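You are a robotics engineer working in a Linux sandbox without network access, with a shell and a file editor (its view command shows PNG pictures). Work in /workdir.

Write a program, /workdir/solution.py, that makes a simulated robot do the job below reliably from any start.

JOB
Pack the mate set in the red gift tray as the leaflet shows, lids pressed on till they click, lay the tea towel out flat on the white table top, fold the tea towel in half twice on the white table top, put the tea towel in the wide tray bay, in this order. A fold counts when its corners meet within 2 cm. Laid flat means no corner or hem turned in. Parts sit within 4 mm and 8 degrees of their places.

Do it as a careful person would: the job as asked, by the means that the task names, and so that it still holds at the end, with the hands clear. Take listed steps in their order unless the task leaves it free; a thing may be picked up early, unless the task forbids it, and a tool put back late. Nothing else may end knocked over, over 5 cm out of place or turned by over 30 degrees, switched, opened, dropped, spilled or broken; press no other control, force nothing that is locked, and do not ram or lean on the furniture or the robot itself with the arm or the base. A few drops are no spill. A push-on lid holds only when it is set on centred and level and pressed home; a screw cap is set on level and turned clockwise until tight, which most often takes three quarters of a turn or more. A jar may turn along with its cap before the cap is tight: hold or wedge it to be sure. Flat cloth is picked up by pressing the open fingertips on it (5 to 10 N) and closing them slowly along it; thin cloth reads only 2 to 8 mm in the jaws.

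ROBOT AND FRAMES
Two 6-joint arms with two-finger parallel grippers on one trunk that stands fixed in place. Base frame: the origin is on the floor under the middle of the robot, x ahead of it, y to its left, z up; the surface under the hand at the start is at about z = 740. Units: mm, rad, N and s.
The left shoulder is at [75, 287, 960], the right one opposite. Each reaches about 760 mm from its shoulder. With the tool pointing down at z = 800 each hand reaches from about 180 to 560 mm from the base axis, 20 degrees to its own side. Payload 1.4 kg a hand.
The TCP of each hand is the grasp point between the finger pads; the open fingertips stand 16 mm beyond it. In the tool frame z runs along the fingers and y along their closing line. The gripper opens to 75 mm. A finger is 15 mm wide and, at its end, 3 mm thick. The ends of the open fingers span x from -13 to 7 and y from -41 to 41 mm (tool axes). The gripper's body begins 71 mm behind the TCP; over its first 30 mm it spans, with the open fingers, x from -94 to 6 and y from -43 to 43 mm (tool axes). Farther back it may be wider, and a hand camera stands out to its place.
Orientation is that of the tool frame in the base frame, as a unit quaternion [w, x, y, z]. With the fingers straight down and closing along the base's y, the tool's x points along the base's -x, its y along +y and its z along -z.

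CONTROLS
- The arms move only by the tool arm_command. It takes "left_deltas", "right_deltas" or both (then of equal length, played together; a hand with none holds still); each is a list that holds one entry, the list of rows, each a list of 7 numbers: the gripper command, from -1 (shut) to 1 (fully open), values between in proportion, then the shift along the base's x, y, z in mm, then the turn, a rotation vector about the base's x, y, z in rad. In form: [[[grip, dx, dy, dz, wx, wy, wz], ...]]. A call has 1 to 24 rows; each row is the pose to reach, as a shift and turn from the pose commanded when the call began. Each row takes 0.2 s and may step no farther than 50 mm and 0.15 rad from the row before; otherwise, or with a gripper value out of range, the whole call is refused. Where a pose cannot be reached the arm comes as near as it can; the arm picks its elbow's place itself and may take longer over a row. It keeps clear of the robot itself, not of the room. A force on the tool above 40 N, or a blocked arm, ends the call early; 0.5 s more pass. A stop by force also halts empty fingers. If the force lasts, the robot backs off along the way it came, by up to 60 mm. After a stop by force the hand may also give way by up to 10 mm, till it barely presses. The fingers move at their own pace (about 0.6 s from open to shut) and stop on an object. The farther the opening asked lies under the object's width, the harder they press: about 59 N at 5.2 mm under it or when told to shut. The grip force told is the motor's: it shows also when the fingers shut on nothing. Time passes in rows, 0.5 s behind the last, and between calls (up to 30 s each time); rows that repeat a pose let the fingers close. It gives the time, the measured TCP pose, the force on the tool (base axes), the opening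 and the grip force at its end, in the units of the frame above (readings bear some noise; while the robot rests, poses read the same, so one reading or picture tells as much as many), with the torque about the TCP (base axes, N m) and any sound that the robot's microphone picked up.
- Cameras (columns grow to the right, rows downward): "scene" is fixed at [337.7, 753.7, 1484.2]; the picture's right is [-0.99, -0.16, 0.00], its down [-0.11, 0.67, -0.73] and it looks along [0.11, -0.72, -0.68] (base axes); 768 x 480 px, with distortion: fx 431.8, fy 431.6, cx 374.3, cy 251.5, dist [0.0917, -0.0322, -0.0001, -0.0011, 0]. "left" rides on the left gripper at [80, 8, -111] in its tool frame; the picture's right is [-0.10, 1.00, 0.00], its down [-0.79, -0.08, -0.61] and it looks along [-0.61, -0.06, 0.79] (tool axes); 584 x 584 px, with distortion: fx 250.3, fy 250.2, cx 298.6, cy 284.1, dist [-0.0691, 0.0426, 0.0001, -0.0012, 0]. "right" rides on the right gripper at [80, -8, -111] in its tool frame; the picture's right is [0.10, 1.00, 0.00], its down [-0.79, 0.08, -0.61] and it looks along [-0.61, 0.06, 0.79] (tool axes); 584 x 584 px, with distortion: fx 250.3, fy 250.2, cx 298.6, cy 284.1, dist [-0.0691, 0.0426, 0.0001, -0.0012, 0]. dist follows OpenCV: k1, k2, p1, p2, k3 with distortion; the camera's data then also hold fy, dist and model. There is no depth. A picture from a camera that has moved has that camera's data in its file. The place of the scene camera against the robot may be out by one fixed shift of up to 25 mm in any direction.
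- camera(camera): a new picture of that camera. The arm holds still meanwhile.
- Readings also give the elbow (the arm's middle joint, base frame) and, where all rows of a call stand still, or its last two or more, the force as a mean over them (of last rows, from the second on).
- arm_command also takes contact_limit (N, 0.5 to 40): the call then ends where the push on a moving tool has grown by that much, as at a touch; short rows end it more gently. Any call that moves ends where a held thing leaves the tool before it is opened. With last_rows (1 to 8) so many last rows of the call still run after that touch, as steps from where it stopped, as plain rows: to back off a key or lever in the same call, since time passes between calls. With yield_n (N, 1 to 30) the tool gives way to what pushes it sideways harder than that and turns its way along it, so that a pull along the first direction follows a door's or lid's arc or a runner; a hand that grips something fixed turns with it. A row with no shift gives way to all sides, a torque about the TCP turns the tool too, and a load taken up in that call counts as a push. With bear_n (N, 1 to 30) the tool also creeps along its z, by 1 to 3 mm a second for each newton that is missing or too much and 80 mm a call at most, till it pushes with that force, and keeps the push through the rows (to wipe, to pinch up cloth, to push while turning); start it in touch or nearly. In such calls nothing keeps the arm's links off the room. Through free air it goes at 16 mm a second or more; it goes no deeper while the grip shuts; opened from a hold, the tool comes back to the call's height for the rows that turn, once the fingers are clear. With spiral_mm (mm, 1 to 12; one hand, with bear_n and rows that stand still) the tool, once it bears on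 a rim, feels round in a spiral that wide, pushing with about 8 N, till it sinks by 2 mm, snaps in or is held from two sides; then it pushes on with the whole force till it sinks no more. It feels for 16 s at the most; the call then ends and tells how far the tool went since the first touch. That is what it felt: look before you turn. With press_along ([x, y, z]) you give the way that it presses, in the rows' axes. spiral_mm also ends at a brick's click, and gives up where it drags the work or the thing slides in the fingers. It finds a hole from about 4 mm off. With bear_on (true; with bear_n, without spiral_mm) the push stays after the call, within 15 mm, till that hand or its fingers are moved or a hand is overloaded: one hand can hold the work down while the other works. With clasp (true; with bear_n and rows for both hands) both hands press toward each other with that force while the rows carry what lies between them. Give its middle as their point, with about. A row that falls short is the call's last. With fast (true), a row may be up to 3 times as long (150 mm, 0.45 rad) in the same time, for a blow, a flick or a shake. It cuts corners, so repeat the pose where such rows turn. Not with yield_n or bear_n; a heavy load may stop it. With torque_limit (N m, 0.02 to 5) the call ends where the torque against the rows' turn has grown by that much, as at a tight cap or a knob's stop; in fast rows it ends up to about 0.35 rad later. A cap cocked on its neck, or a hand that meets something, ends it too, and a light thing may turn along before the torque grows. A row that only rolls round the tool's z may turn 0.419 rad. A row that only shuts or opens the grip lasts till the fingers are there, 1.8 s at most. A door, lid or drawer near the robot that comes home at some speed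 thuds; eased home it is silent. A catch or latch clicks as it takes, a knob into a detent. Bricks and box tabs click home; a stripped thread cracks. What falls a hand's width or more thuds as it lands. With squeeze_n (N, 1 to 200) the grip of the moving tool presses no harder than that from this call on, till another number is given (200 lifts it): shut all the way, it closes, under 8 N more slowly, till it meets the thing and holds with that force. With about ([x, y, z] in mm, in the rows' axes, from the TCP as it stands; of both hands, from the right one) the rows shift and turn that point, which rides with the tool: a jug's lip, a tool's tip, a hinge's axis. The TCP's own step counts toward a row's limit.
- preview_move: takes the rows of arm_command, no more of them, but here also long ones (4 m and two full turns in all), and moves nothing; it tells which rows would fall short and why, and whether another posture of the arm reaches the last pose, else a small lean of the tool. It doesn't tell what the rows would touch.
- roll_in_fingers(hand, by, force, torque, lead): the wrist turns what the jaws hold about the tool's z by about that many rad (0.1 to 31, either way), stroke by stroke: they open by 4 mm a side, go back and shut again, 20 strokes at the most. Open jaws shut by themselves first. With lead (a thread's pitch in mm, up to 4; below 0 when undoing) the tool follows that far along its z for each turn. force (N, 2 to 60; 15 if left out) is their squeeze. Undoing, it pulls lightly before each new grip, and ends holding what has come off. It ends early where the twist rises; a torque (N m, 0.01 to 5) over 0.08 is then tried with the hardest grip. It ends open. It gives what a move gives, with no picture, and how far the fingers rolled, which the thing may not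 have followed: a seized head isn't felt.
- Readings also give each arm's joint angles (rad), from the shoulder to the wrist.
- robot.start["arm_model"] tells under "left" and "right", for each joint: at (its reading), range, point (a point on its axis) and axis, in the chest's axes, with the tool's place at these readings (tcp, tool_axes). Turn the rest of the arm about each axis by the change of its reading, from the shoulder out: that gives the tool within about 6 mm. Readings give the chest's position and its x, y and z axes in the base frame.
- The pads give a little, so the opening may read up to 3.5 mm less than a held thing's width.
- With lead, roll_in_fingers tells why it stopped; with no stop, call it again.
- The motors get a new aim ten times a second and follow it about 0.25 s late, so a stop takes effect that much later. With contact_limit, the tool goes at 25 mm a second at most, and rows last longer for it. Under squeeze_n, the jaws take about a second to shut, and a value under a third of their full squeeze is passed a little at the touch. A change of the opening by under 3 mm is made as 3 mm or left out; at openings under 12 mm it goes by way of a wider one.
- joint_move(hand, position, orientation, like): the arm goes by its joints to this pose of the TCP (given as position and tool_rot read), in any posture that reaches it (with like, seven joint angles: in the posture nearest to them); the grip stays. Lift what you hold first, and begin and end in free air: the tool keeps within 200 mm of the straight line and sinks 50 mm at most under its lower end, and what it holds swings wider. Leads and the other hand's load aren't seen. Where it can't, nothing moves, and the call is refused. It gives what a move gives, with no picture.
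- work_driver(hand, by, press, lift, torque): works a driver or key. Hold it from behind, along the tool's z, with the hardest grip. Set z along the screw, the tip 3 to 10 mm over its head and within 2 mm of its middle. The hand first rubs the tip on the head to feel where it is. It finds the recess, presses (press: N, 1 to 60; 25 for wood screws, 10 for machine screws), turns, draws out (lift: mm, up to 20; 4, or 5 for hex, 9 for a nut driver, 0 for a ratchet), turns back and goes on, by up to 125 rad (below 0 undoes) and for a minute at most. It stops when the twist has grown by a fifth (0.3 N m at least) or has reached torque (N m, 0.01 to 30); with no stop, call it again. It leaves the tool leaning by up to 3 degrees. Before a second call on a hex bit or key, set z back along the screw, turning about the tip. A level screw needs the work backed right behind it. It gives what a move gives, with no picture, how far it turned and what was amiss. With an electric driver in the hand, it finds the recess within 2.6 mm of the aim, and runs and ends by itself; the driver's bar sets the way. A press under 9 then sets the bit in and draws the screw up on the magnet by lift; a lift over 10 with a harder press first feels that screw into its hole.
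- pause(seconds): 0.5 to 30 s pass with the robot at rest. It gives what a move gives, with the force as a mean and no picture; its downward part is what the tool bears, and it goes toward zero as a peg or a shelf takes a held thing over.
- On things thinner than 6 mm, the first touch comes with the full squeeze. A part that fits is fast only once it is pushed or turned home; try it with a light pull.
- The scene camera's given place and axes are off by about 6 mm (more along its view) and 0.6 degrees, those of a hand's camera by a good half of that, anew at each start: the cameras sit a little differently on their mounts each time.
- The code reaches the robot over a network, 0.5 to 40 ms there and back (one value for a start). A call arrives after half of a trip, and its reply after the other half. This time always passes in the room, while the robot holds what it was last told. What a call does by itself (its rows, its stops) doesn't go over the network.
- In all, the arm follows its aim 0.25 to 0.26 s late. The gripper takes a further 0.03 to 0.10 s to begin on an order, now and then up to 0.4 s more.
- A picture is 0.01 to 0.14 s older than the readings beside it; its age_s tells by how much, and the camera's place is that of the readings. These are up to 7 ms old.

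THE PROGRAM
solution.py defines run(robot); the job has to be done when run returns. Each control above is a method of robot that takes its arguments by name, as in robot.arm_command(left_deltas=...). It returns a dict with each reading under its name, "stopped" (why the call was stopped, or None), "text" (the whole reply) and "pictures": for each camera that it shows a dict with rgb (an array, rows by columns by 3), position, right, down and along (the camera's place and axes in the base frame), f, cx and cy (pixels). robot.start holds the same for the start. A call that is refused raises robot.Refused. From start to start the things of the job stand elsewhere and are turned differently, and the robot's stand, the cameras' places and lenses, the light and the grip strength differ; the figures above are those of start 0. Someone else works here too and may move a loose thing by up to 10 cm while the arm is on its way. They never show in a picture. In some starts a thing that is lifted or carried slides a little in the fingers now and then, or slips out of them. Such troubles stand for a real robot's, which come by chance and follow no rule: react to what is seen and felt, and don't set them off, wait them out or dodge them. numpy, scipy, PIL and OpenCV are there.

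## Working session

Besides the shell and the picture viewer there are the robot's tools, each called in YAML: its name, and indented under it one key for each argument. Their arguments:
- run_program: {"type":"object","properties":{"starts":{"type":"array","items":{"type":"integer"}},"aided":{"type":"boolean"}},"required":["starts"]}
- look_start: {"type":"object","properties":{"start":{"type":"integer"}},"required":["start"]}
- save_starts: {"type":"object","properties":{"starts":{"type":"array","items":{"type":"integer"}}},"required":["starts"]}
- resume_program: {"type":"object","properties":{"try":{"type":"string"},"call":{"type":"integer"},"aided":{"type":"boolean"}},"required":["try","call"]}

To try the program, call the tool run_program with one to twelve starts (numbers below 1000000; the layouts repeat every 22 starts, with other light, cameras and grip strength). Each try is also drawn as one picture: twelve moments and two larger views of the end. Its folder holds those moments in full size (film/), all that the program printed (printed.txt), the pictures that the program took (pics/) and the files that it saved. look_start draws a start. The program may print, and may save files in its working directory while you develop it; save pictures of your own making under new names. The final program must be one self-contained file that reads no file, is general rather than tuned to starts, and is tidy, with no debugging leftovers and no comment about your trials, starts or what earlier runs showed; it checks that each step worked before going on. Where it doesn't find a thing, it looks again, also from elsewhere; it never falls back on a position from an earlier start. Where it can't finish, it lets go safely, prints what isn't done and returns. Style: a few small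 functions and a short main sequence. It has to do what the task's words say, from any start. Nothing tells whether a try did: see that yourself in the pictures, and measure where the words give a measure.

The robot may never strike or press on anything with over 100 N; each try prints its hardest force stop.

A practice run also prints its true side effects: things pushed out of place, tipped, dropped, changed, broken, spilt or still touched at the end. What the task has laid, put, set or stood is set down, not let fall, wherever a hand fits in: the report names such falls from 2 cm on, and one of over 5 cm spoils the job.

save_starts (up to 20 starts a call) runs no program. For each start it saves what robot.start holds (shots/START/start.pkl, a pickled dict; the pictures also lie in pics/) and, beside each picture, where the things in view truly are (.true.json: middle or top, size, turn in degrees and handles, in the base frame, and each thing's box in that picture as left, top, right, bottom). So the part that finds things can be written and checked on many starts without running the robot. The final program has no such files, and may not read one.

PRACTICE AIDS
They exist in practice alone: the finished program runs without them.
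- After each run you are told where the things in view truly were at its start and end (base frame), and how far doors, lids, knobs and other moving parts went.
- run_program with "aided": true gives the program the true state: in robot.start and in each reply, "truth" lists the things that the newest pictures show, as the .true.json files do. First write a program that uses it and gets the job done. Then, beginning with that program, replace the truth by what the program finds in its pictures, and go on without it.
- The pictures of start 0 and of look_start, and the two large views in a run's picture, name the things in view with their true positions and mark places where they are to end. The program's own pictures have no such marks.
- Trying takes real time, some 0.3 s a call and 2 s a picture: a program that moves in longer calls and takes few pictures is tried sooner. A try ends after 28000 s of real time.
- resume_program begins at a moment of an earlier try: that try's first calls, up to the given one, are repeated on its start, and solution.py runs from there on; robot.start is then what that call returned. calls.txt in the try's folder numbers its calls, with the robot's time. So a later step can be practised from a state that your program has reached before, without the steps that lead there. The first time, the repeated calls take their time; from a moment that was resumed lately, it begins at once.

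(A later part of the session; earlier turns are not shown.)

```bash
cd /workdir && wc -l src/*.py solution.py && cat src/x19.py && cat src/fold.py
```

```text
   288 src/core.py
    56 src/debug.py
    29 src/exp.py
   153 src/fold.py
    74 src/fold_v2.py
   145 src/fold_v3.py
   378 src/hands.py
   210 src/hands_old.py
   309 src/hands_v2.py
   380 src/hands_v3.py
   318 src/pack.py
   130 src/parts.py
    16 src/state.py
   105 src/towel.py
    89 src/towel_v2.py
   127 src/tray.py
   138 src/vision.py
    52 src/x1.py
    67 src/x10.py
    45 src/x11.py
    24 src/x12.py
    39 src/x13.py
    23 src/x14.py
    28 src/x15.py
     6 src/x16.py
     8 src/x17.py
     6 src/x18.py
     4 src/x19.py
    70 src/x2.py
    18 src/x3.py
    14 src/x4.py
    67 src/x5.py
    65 src/x6.py
    43 src/x7.py
    46 src/x8.py
    29 src/x9.py
  1278 solution.py
  4877 total
def main(robot):
    b = fresh(robot); BENCH.append(b); N = start_no() // 22
    V.update(plan=("near",), beside=4, pull=440, lays=2, cheat=True, grip=['flat', 'push', 'ridge', 'flat'][N], v=[80, 80, 80, 58][N]); say('variant', V)
    lay_in_bay(b, second_fold(b, first_fold(b, spread(b))))


# ---------------------------------------------------------------- folding the towel

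OPEN_EDGE = 300.0
PINCHED = np.array([50.0, 12.0, 0.0])


def seen_corner(view, point, stacked=False):
    corner = corner_near(corners_in(view, stacked), point, 60)
    true = true_corner(point, stacked)  #D
    say('seen', corner and corner[0], corner and round(heading(corner[1][:, 0])), 'true', true[0])  #D
    return corner or true


def curl_edges(bench, two):
    """Pinches and smooths the short edges near the far corners. Turned over, they stand up there and let a finger under."""
    spots, inward = {}, {}
    for arm, corner in zip((bench.right, bench.left), two):
        corner = close_look(bench, arm, corner) or corner
        spots[arm], inward[arm] = pinch_pose(arm, placed(corner, [29, V['v'], 0]), heading(-corner[1][:, 0] * arm.side) - 90), corner[1][:, 0]
    pinch(spots, 42, inward=inward)
    smooth_out(list(spots))
    release(list(spots))


def first_fold(bench, four):
    """Lifts the near corners, lays the far half down on its face and draws the near half over it. Returns the top corners."""
    arms = [bench.right, bench.left]
    TAG[0] = 'T near'  #D
    if V['grip'] == 'flat':
        curl_edges(bench, four[2:])
    corners = {arm: close_look(bench, arm, corner) or corner for arm, corner in zip(arms, four)}
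    frames = {arm: facing(0) for arm in arms}
    if not pinch_corners(corners) or not (sides := stretch(bench, frames, bench.tray_edge + 150)):
        raise Trouble("the towel's corners could not be pinched")
    way = (80, 410), (80, 410), (-20, 410), (-20, 355), (-20, 355), (-20, 355), (13, 332), (74, 301), (201, 201), (215, 160), (160, 160)
    draw(sides, frames, [(OPEN_EDGE + x, z) for x, z in way])
    scene('fold1 top')  #D
    draw(sides, {arm: facing(0, -10) for arm in arms}, [(OPEN_EDGE + 110, 142), (OPEN_EDGE + 75, 120)], 15)
    TAG[0] = 'T fold1 aim'  #D
    lower = [seen_corner(View(arm), at([OPEN_EDGE, sides[arm] + 50 * arm.side], CLOTH)) for arm in arms]
    goals = [placed(corner, PINCHED) for corner in lower]
    along, span = unit(goals[1] - goals[0]), sides[arms[1]] - sides[arms[0]]
    back = np.cross(along, UP)
    sweep({arm: [at(sum(goals) / 2 + arm.side * span / 2 * along + x * back, TABLE + z) for x, z in ((35, 85), (8, 35), (0, 12))] for arm in arms},
          {arm: facing(heading(back)) for arm in arms}, 15, 4)
    TAG[0] = 'T fold1 laid'; View(arms[0]); View(arms[1]); say('RESULT laid', span, length(goals[1] - goals[0]).round(), pairs())  #D
    smooth_out(arms)
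    release(arms)
    TAG[0] = 'T fold1 done'  #D
    tops = [seen_corner(look_down(bench, arm, placed(corner, [35, 50, 0]), facing(0), 150), corner[0], True) for arm, corner in zip(arms, lower)]
    say('RESULT fold1', pairs(), TRUTH['tea towel']['top_z'])  #D
    return tops


def scoop(arm, edge, inward, lean=40):
    """Slides one finger under an edge and grips it. Tells whether that worked."""
    frame = turn(np.cross(inward, UP) * np.radians(lean)) @ facing(heading(-inward * arm.side) - 90)
    across = inward * np.cos(np.radians(lean)) + UP * np.sin(np.radians(lean))

    def rows(way):
        return {arm: [tip_at(at(edge + x * inward, floor + z) + (gap / 2 + 3) * across, frame) for x, z, gap in way]}

    arm.gap, floor = 44, TABLE
    travel(rows([(-25, 80, 44), (-25, 15, 44)]), 35, 4)
    play(rows([(-25, z, 44) for z in (8, 3, 0, 0, 0)]), pushes=[0, 0, 2, 4, 4])
    floor = (tips(arm) - 25 * across)[2]
    play(rows([(x, 0.3, 44) for x in (-25, -20, -12, -4, 4, 12, 20, 26, 26, 26)]), pushes=1)
    TAG[0] = 'T scooped'; View(arm); say('floor', floor - TABLE)  #D
    gaps = np.r_[np.linspace(40, 4, 8), 0, 0, 0, 0]
    play(rows([(24, 1, gap) for gap in gaps]), {arm: np.where(gaps > 12, gaps, 0)})
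    fingers({arm: 0})
    return has_cloth(arm)


def take_layers(arm, corner):
    """Grips all layers of a short edge. Returns how far from the edge the fingertips hold them."""
    inward, edge = corner[1][:, 0], placed(corner, [0, V['v'], 0])
    frame = pinch_pose(arm, edge, heading(-inward * arm.side) - 90)[1]
    before = corners()  #D
    if V['grip'] == 'flat':
        held = scoop(arm, edge, inward)
    elif V['grip'] == 'push':
        held = pinch({arm: (edge + 20 * inward, turn(np.cross(inward, UP) * np.radians(3)) @ frame)}, 62, 10, inward={arm: inward})
    else:
        held = pinch({arm: (edge + 29 * inward, frame)}, 44, 16, inward={arm: inward})
    TAG[0] = 'T layers'; View(arm); say('LAYERS', arm.opening, arm.grip, (corners() - before).tolist())  #D
    if not held:
        raise Trouble("the towel's end could not be gripped")
    return 23 if V['grip'] == 'flat' else 50


def second_fold(bench, tops):
    """Takes the left end of the strip and lays it on the right end. Returns the top corner."""
    arm, flat = bench.left, V['grip'] == 'flat'
    park(bench.right)
    inset = take_layers(arm, tops[1])
    start, along = tips(arm), unit(tops[1][0] - tops[0][0])
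    back = np.cross(along, UP)

    def arc(goal, back, angles):
        poses = []
        for angle in np.radians(angles):
            point = at(start + (goal - start) * (1 - np.cos(angle)) / 2, TABLE + 12 + 0.8 * (230 - inset) * np.sin(angle))
            frame = turn(back * flat * np.radians(-40 + 60 * angle / np.pi)) @ facing(heading(back))
            poses.append(tip_at(point, arm.leaned(tip_at(point, frame)[0], frame)))
        return {arm: poses}

    travel(arc(placed(tops[0], [inset, V['v'], 0]), back, (15, 30, 45, 60)), 15, 20)
    scene('fold2 up')  #D
    travel(arc(placed(tops[0], [inset, V['v'], 0]), back, (75, 90, 105, 120)), 15, 20)
    TAG[0] = 'T fold2 aim'; scene('fold2 top')  #D
    lower = seen_corner(View(arm), tops[0][0], True)
    goal, outward = placed(lower, [inset, V['v'], 0]), -lower[1][:, 0]
    travel(arc(goal, lower[1][:, 1], (135, 150, 165)), 15, 20)
    TAG[0] = 'T fold2 down'; View(arm)  #D
    travel(arc(goal, lower[1][:, 1], (180,)), 15, 4)
    TAG[0] = 'T fold2 laid'; View(arm); scene('fold2 laid'); say('RESULT laid', pairs())  #D
    if flat:
        fingers({arm: 30})
        travel({arm: [(arm.point + x * outward + z * UP, arm.frame) for x, z in ((25, 12), (35, 70))]}, 15, 20)
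    else:
        fingers({arm: 50})
        TAG[0] = 'T fold2 open'; View(arm)  #D
        play({arm: [tip_at(at(goal + x * outward, TABLE + z), arm.frame) for x, z in ((10, 14), (22, 14), (34, 14), (46, 13), (56, 11), (64, 8), (68, 5), (68, 5), (68, 20))]})
        release([arm])
    TAG[0] = 'T fold2 done'  #D
    look_down(bench, arm, placed(lower, [90, 80, 0]), facing(0), 190)  #D
    park(arm)
    top = seen_corner(look_down(bench, bench.right, placed(lower, [35, 50, 0]), facing(0), 150), lower[0], True)
    say('RESULT fold2', pairs(), TRUTH['tea towel']['top_z'], TRUTH['tea towel']['lies_open'])  #D
    return top


def lay_in_bay(bench, top):
    """Lifts the folded towel by its open end and draws it down into the bay."""
    arm, bay, flat = bench.right, placed(bench.tray, BAY), V['grip'] == 'flat'
    inset = take_layers(arm, top)
    start, upright = tips(arm), {arm: facing(90)}
    sweep({arm: [start + [0, 15, 60]]}, {arm: arm.frame}, 20)
    sweep({arm: [start + [0, 60, 160], start + [0, 60, 270]]}, {arm: facing(0)}, 20)
    way = [[bay[0] + 110 - inset - distance, bay[1], TABLE + 10 + height] for distance, height in taut_way(220 - inset, 20)]
    sweep({arm: [[380, bay[1] + 60, 1020], at(way[0], 1020), way[0], way[0]]}, upright, 20)
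    scene('bay hang'); say('RESULT bayhang', pairs())  #D
    sweep({arm: way[1:4]}, upright, 15)
    sweep({arm: way[4:]}, {arm: about(1, np.radians(20 * flat)) @ upright[arm]}, 15)
    TAG[0] = 'T bay laid'; View(arm); say('RESULT baylaid', pairs())  #D
    fingers({arm: 30 if flat else 50})
    if flat:
        move(arm, arm.point + [20, 0, 15])
    release([arm], 30)
    TAG[0] = 'T bay done'; look_down(bench, arm, bay, facing(0), 230); say('RESULT bay', pairs(), TRUTH['tea towel']['top_z'], corners().mean(0) + bench.d - bay)  #D
```

```bash
cd /workdir && cat src/hands.py src/exp.py
```

```text
# ---------------------------------------------------------------- handling cloth

def tip_at(point, frame):
    """The hand's pose with its fingertips at this point."""
    return point - frame @ [7 * np.clip(-12 * frame[2, 0], -1, 1), 0, 16], frame


def tips(arm):
    return 2 * arm.point - tip_at(arm.point, arm.frame)[0]


def yaw_of(frame):
    return wrap(heading(frame[:, 1]) - 90)


def pinch_pose(arm, point, yaw, leeway=10):
    """The point, or else the nearest that can be reached, with a steep frame near this yaw that has level fingertips."""
    best = np.clip((point[0] - 480) / 4, 0, 16) * np.cos(np.radians(yaw))
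    options = sorted(product(range(-leeway, leeway + 1, 10), range(-36, 61, 4)), key=lambda pair: abs(pair[0]) + abs(pair[1] - best))
    for shift in range(0, 80, 8):
        spot = np.maximum(point + shift * unit(at([390, point[1]], point[2]) - point), [205, -1000, 0])
        for swing, tilt in options:
            poses = [tip_at(at(spot, TABLE + z), facing(yaw + swing, tilt)) for z in (0, 60)]
            if all(arm.reaches(*pose, 0.04) and off_base(pose) > 0 for pose in poses):
                return spot, poses[0][1]
    raise Trouble(f"the {arm.name} hand cannot reach the towel")


def sweep(paths, frames, step=30.0, within=12.0):
    """Takes the fingertips along these points; the hands lean away from the given frames only as reach demands."""
    def pose(arm, point):
        return tip_at(point, arm.leaned(tip_at(point, frames[arm])[0], frames[arm]))

    return travel({arm: [pose(arm, np.maximum(point, [195, -1000, 0])) for point in points] for arm, points in paths.items()}, step, within)


def towel_view(bench, arm, pose):
    """A picture from this pose of the open hand, without the packed half of the tray."""
    arm.gap = 75
    move(arm, pose[0], arm.leaned(*pose), step=45, within=25)
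    view = View(arm)
    view.hide(placed(bench.tray, [(x, y, z) for x in (-150, 150) for y in (-212, -40) for z in (0, 100)]))
    hide_board(view)  #D
    return view


def look_down(bench, arm, point, frame, height=165):
    """A close picture of a place on the table, from a hand that stands much as it will when it grips there."""
    return towel_view(bench, arm, (at(point, CLOTH) - frame @ [35, 0, height], frame))


def hover(spots, heights):
    return {arm: [tip_at(at(point, TABLE + z), frame) for z in heights] for arm, (point, frame) in spots.items()}


def close_on(spots, push=7, inward=None):
    """Closes the fingertips along the cloth that they press on, and lifts a little. The inward finger, if told, stays."""
    def rows(way):
        return {arm: [tip_at(at(point + (inward[arm] * shut / 2 if inward else 0), floor[arm] + z), frame) for shut, z in way]
                for arm, (point, frame) in spots.items()}

    floor, start = {arm: tips(arm)[2] for arm in spots}, max(arm.gap for arm in spots)
    if V.get('film'): TAG[0], was = 'T pressed', TAG[0]; [View(arm) for arm in spots]; TAG[0] = was  #D
    say('floor', [round(float(z - TABLE), 1) for z in floor.values()])  #D
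    for _ in range(8):
        gap = min(max(arm.opening for arm in spots) - 4, start)
        gaps = np.r_[np.linspace(gap, 0, 3 + int(gap / 5)), 0, 0, 0, 0]
        if not play(rows([(start - gap, 0) for gap in gaps]), {arm: np.where(gaps > 12, gaps, 0) for arm in spots}, push)["stopped"]:
            break
    play(rows([(start, z) for z in (0, 0, 6, 12, 12)]), pushes=[3, 0, 0, 0, 0])
    say('held', [(arm.opening, arm.grip) for arm in spots])  #D
    return has_cloth(*spots)


def pinch(spots, gap, push=7, above=80, inward=None):
    """Comes down on these spots, each a point and a frame, with the fingers this far open, and pinches the cloth."""
    for arm in spots:
        arm.gap = gap
    travel(hover(spots, [above, 25]), 40, 4)
    play(hover(spots, [16, 8, 3, 2, 2, 2]), pushes=[0, 0, 0, 2, 4, 5])
    return close_on(spots, push, inward)


def pinch_corners(corners, gap=42):
    """Pinches corners. The fingers come from within and open there, so that they first lay over what stands up."""
    def rows(way):
        return {arm: [tip_at(at(point + corners[arm][1] @ [x, y, 0], TABLE + z), frame) for x, y, z in way]
                for arm, (point, frame) in spots.items()}

    spots = {arm: pinch_pose(arm, placed(pose, CORNER_GRIP), heading(-pose[1][:, 0] * arm.side) - 90, 90) for arm, pose in corners.items()}
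    for arm in spots:
        arm.gap = 13
        say('take_end', arm.name, True, spots[arm][0], 0, round(yaw_of(spots[arm][1])), gap)  #D
    travel(rows([(22, 55, 75), (22, 52, 20)]), 40, 5)
    way = [(21, 38, 16), (20, 24, 14), (18, 10, 13), (16, 0, 12), (11, 0, 12), (5, 0, 12), *[(0, 0, z) for z in (12, 12, 7, 3, 2, 2, 2)]]
    gaps = [13] * 4 + [22, 32] + [gap] * 7
    play(rows(way), {arm: gaps for arm in spots}, [0] * 10 + [2, 4, 5])
    return close_on(spots, inward={arm: pose[1][:, 0] for arm, pose in corners.items()})


def has_cloth(*arms):
    return all(arm.gap < 9 and 0.7 < arm.opening < 22 and arm.grip > 1.5 for arm in arms)


def raise_hands(arms):
    """Draws the hands up from the table, round the robot's base plate."""
    sweep({arm: [np.maximum(tips(arm) + z * UP, [x, -1000, 0]) for x, z in ((215, 35), (262, 70), (280, 130))] for arm in arms},
          {arm: arm.frame for arm in arms}, 25, 40)


def release(arms, gap=50):
    """Opens the fingers just over the table and draws them up out of the cloth."""
    frames = {arm: facing(yaw_of(arm.frame)) for arm in arms}
    if any(tips(arm)[2] > TABLE + 45 for arm in arms):
        sweep({arm: [at(tips(arm), TABLE + 20)] for arm in arms}, frames)
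    fingers({arm: max(gap, arm.gap) for arm in arms})
    raise_hands(arms)


def park(arm):
    move(arm, np.array([330, 500 * arm.side, 990.0]), facing(15 * arm.side, 5), step=45, within=50)


def overview(bench, stacked=False):
    """The open corners and the green points of the towel, from four pictures of the left hand."""
    park(bench.right)
    corners, green = [], []
    for x, y in ((280, 400), (390, 400), (370, 110), (270, 90)):
        view = towel_view(bench, bench.left, (np.array([x, bench.right_edge + y, 1020]), facing(0, 6)))
        corners += [(length(pose[0] - view.eye[0]), pose) for pose in corners_in(view, stacked)]
        green.append(green_points(view))
    distinct = []
    for _, pose in sorted(corners, key=lambda entry: entry[0]):
        distinct += [] if corner_near(distinct, pose[0], 30) else [pose]
    say('corners', [c[0][:2].round() for c in distinct])  #D
    return distinct, np.vstack(green)


# ---------------------------------------------------------------- laying the towel out

CORNER_GRIP = np.array([29.0, 12.0, 0.0])
NEAR_EDGE = 208.0


def flat_corners(corners):
    """Near right, near left, far right and far left corner, if the towel lies flat in front of the robot; else None."""
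    for first in corners:
        places = placed(first, [[0, 0, 0], [TOWEL[0], 0, 0], [0, TOWEL[1], 0], [*TOWEL, 0]])
        four = [corner_near(corners, place, 70) for place in places]
        if first[1][1, 0] > 0.95 and first[1][0, 1] > 0 and all(four):
            misses = pdist([pose[0][:2] for pose in four]) - pdist(places)
            say('flat misses', misses)  #D
            if np.abs(misses).max() < 20:
                return four
    return None


def extremes(points):
    return points[list(np.unravel_index(cdist(points, points).argmax(), (len(points),) * 2))]


def take_end(bench, arm, end, along):
    """Pinches the corner, or else the outermost stripes, at one end of an edge. Returns the yaw for holding it, or None."""
    for attempt in range(3):
        yaw = heading(-along * arm.side) - 90
        view = look_down(bench, arm, end + 25 * along, pinch_pose(arm, end + 15 * along, yaw, 90)[1])
        green = green_points(view)
        corner = corner_near(corners_in(view), end, 60)
        green = green[green[:, 1] > bench.tray_edge + 10]
        if corner and corner[1][:, 0] @ along > 0.7 and attempt < 2:
            yaw = heading(-corner[1][:, 0] * arm.side) - 90
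            held = pinch_corners({arm: joined(corner, (np.array([2, 10, 0]) * attempt, np.eye(3)))}, 42 + 10 * attempt)
        elif len(green):
            outermost = green[length(green - end + 60 * along).argmin()]
            spot = pinch_pose(arm, green[length(green - outermost) < 38].mean(0) + 9 * attempt * along, yaw, 90)
            say('take_end', arm.name, False, spot[0], round(yaw), round(yaw_of(spot[1])), 46 + 6 * attempt)  #D
            held = pinch({arm: spot}, 46 + 6 * attempt)
        else:
            return None
        if held:
            return float(np.clip(wrap(yaw_of(arm.frame) - yaw), -90, 90))
        release([arm])
    return None


def find_stripe_end(bench, arm, near, outward, yaw):
    """The end of a stripe, at its height as two pictures tell it, and the direction along it; or None."""
    rays, heights = [], CLOTH + np.arange(0, 50, 2.0)[:, None]
    for _ in range(4):
        view = look_down(bench, arm, near + 15 * outward + 60 * len(rays) * np.cross(outward, UP), facing(yaw), 140)
        if not (found := stripe_end(view, near, outward)):
            return None
        if length((found[0] - near)[:2]) < 40:
            rays.append(view.ground(view.project(found[0]), heights))
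        near = found[0]
        if len(rays) == 2:
            near = rays[0][length(rays[0] - rays[1]).argmin()]
            break
    say('stripe_end', near, found[1], len(rays))  #D
    return near, found[1]


def take_stripe(bench, arm, near, outward, yaw, inset, beside, gap=42, push=7):
    """Pinches the hem at the end of a stripe, or this far to the right of it. Tells whether that worked."""
    for attempt in range(4):
        if found := find_stripe_end(bench, arm, near, outward, yaw):
            near, inward = found
            point = near + (inset + 6 * attempt - 0.3 * (near[2] - CLOTH)) * inward + beside * np.cross(inward, UP)
            spot = pinch_pose(arm, at(np.maximum(point, [0, bench.tray_edge + 40, 0]), CLOTH), heading(inward), 90)
            say('take_end', arm.name, False, spot[0], 0, round(yaw_of(spot[1])), gap)  #D
            if pinch({arm: spot}, gap, push, above=110):
                return True
            release([arm])
    return False


def trailing_end(bench, arm, point, outward):
    """The green point that lies farthest out in a direction, as seen from above a place; or None."""
    TAG[0] = 'T drag'  #D
    green = green_points(look_down(bench, arm, point, facing(0), 220))
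    TAG[0] = 'T end'  #D
    green = green[green[:, 1] > bench.tray_edge + 10]
    return green[(green @ outward).argmax()] if len(green) else None


def take_heap(bench, green):
    """Draws a heap open by the end of its top stripe and takes the two corners that this lays bare. Returns the yaws for holding it."""
    left, right = bench.left, bench.right
    near, y = min(extremes(green), key=lambda end: end[0]), bench.right_edge + 45
    frames = {left: facing(0), right: facing(10, 10)}
    if not take_stripe(bench, right, green.mean(0) + [20, -80, 0], toward(-80), 70, 30, 0, 48, 10):
        return {right: None}
    start = tips(right)
    sweep({right: [start + [0, -20, 25], at(start + [10, -70, 0], TABLE + 150), [380, near[1] - 190, TABLE + 230],
                   [390, near[1] - 270, TABLE + 150], [390, near[1] - 320, TABLE + 70]]}, frames)
    end = trailing_end(bench, left, near + [30, -60, 0], toward(135))
    if end is None or end[1] < max(tips(right)[1] + 230, bench.tray_edge + 60):
        park(left)
        sweep({right: [at(tips(right), TABLE + 260), [340, y + 230, TABLE + 260], [320, y + 90, TABLE + 100], [300, y, TABLE + 20]]}, frames)
        release([right])
        park(right)
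        end = trailing_end(bench, left, [290, y + 150, 0], toward(135))
    if end is None or not take_stripe(bench, left, end, toward(190), 0, 13, V['beside']):
        return {right: None}
    raise_hands([left, right])
    if has_cloth(right):
        sweep({right: [[330, y, TABLE + 150], [300, y, TABLE + 60], [290, y, TABLE + 20]],
               left: [[330, y + 330, TABLE + 170], *[[290, y + 350, TABLE + 170]] * 2]}, frames)
        release([right])
    sweep({left: [[275, y + V['pull'], TABLE + 120]]}, frames)
    end = trailing_end(bench, right, [300, y + 30, 0], toward(205))
    return {left: 0, right: 0 if end is not None and take_stripe(bench, right, end, toward(185), 0, 13, -V['beside']) else None}


def take_far_edge(bench, corners, green):
    """Takes the towel by the two ends of its far edge. Returns the yaws for holding it."""
    left, right = bench.left, bench.right
    ends = [green[(green @ toward(angle)).argmax()] for angle in (-45, 45)]
    if length(ends[0] - ends[1]) < 250:
        ends = sorted(extremes(green), key=lambda end: end @ toward(60))
    along = unit(ends[1] - ends[0])
    if (yaw := take_end(bench, right, ends[0], along)) is None:
        return {right: None}
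    make_room(right, ends[1])
    return {right: yaw, left: take_end(bench, left, ends[1], -along)}


def make_room(right, target):
    """Swings the right hand, with its corner, round the place that the left hand is going to."""
    offset = at(tips(right) - target, 0)
    if offset[1] > -250:
        side = np.sign(offset[0])
        goal = target + [side * min(abs(offset[0]), np.sqrt(max(length(offset) ** 2 - 290 ** 2, 0))), -290, 0]
        raise_hands([right])
        sweep({right: [at([np.clip(goal[0], 290, 480), goal[1]], TABLE + 90)]}, {right: right.frame})


def stretch(bench, frames, start):
    """Lifts the towel and draws the hands apart until it is taut. Returns the y of each hand, or None after a slip."""
    left, right = bench.left, bench.right
    span = length(tips(left) - tips(right))
    raise_hands(frames)
    for wanted in np.arange(max(span - 25, 270), 580, 20):
        sweep({right: [[400, start, 960]], left: [[400, start + wanted, 960]]}, frames, within=40)
        span = tips(left)[1] - tips(right)[1]
        say('stretch', round(wanted), round(span))  #D
        if not has_cloth(left, right):
            return None
        if 9 < wanted - span < 40:
            break
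    return {right: start, left: start + span - 6}


def draw(sides, frames, way, step=25):
    """Takes both hands side by side along a way of (x, height over the table)."""
    sweep({arm: [[x, y, TABLE + z] for x, z in way] for arm, y in sides.items()}, frames, step)


def smooth_out(arms):
    """Opens the fingers along the cloth, so that the outer ones draw the pinched corners flat."""
    play(hover({arm: (tips(arm), arm.frame) for arm in arms}, (5, 2, 2, 2)), pushes=[0, 1, 2, 2])
    gaps = np.linspace(12, 56, 6)
    play({arm: [tip_at(tips(arm) + arm.frame[:, 1] * arm.side * gap / 2, arm.frame) for gap in gaps] for arm in arms},
         {arm: gaps for arm in arms}, 2)
    ease(*arms)


def taut_way(size, drag):
    """The way that lays a hanging cloth down taut: distances still to go, and heights. Its free edge slides by `drag`."""
    return [(size * left + drag * share, max(size * height, 10)) for left, share, height in (
        (1, 1, 1.06), (0.9, 1, 0.99), (0.73, 0.8, 0.9), (0.37, 0.5, 0.6), (0.135, 0.25, 0.3), (0.04, 0.1, 0.13), (0, 0, 0))]


LAYS = {"near": [(573, 360), (551, 315), (433, 205), (318, 103), (243, 35), (228, 20), (218, 10)],
        "far": [(543 - distance, height) for distance, height in taut_way(335, 20)],
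        "over near": [(573, 360), (551, 315), (470, 235), (390, 150), (335, 85), (310, 58), (290, 42)],
        "over far": [(478 - distance, height) for distance, height in taut_way(290, 0)[:-1]]}


def lay_out(bench, yaws, how):
    """Lets the towel hang from both hands and draws it down onto the table, to its near or far side or turning it over."""
    frames = {arm: facing(yaw, 16 * (how == "far") * np.cos(np.radians(yaw))) for arm, yaw in yaws.items()}
    if sides := stretch(bench, frames, bench.right_edge + 45):
        way = LAYS[how]
        draw(sides, frames, [(380, 410)] * 4)
        scene('hang')  #D
        draw(sides, frames, [(way[0][0], 410), way[0], *way[:-2]])
        draw(sides, {arm: pinch_pose(arm, at([way[-1][0], sides[arm]], CLOTH), yaw)[1] for arm, yaw in yaws.items()}, way[-2:])
        scene('lay ' + how)  #D
        if way[-1][1] > 30:
            fingers({arm: 50 for arm in frames})
            draw(sides, frames, [(way[-1][0] + 35 * np.sign(way[-1][0] - way[0][0]), 40)])
        elif sides[bench.left] - sides[bench.right] < TOWEL[0] and all(abs(yaw) < 35 for yaw in yaws.values()):
            smooth_out(list(frames))
    release(list(frames))


def close_look(bench, arm, corner):
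    """A corner's pose as the hand sees it from close by, or None."""
    yaw = heading(-corner[1][:, 0] * arm.side) - 90
    view = look_down(bench, arm, placed(corner, [25, 20, 0]), pinch_pose(arm, placed(corner, CORNER_GRIP), yaw, 90)[1], 130)
    return corner_near(corners_in(view), corner[0], 40)


def settle_corners(bench, two):
    """Pinches the right and the left corner of an edge and strokes them out, which takes their curl out."""
    corners = {arm: close_look(bench, arm, corner) or corner for arm, corner in zip((bench.right, bench.left), two)}
    pinch_corners(corners)
    smooth_out(list(corners))
    release(list(corners))


def spread(bench):
    """Lifts and lays the towel until it lies flat. Returns its corners."""
    plan = list(V['plan'])
    for attempt in range(V['lays'] + 1):
        TAG[0] = 'T overview'  #D
        corners, green = overview(bench)
        if len(green) < 30:
            raise Trouble("the towel is not to be seen")
        say('STATE', attempt, corners_truth())  #D
        if not plan and (four := flat_corners(corners) or V.get('cheat') and true_four(bench, attempt)):
            say('FLAT', attempt)  #D
            return four
        if attempt == V['lays']: break  #D
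        park(bench.left)
        TAG[0] = 'T end'  #D
        heap = length(np.subtract(*extremes(green))) < 340
        if heap:
            plan = list(V['plan'])
        yaws = take_heap(bench, green) if heap else take_far_edge(bench, corners, green)
        if None in yaws.values():
            release([bench.right, bench.left])
        else:
            lay_out(bench, yaws, plan.pop(0) if plan else "far")
    raise Trouble("the towel does not lie flat")

class Desk: pass
V = dict(lays=4)
def fresh(robot):
    L, R = Arm(robot, 'left'), Arm(robot, 'right')
    TAG[0] = 'cal'; say('start', start_no())
    b = Desk(); b.left, b.right = L, R
    b.tray = calibrate(R)
    move(R, [330, -580, 1000], facing(-30, 10))
    calibrate(L, b.tray)
    b.d = b.tray[0] - at(TRUTH['red gift tray']['centre'], TABLE)
    b.tray_edge = b.tray[0][1] + 212
    b.right_edge = max(b.tray[0][1] + 212 + 50, -70)
    return b
def rel(): c = corners(); return (c - c.mean(0)).round().astype(int).tolist()
def corners_truth():
    c = corners(); return (pdist(c[:, :2]) - pdist([[0, 0], [465, 0], [465, 349], [0, 349]])).round(), c[:, 2], TRUTH['tea towel']['lies_open'], TRUTH['tea towel']['top_z']
def pairs():
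    c = corners(); return ' '.join(f"{i}{j}:{(c[i] - c[j]).astype(int).tolist()}" for i, j in ((0, 3), (1, 2), (3, 2))).replace(', ', ',') + f' max {pdist(c).max():.0f}'
BENCH = []
def true_corner(point, stacked):
    c = corners() + BENCH[0].d; near = [p for p in c if length((p - point)[:2]) < 70] or [point]
    p = max(near, key=lambda p: p[2]) if stacked else min(near, key=lambda p: p[2]); right = p[1] < BENCH[0].tray_edge + 330
    return at(p, CLOTH), about(2, np.radians(90 if right else -90)) @ about(0, np.pi * right)
def true_four(b, attempt):
    miss, _, lies, _ = corners_truth()
    if lies < 0.93 or np.abs(miss).max() > (60 if attempt > 1 else 15): return None
    c = corners() + b.d; c = c[np.argsort(c[:, 0])]; c = [*sorted(c[:2], key=lambda p: p[1]), *sorted(c[2:], key=lambda p: p[1])]
    return [(at(p, CLOTH), about(2, np.radians(90 if k % 2 == 0 else -90)) @ about(0, np.pi * (k in (0, 3)))) for k, p in enumerate(c)]
```

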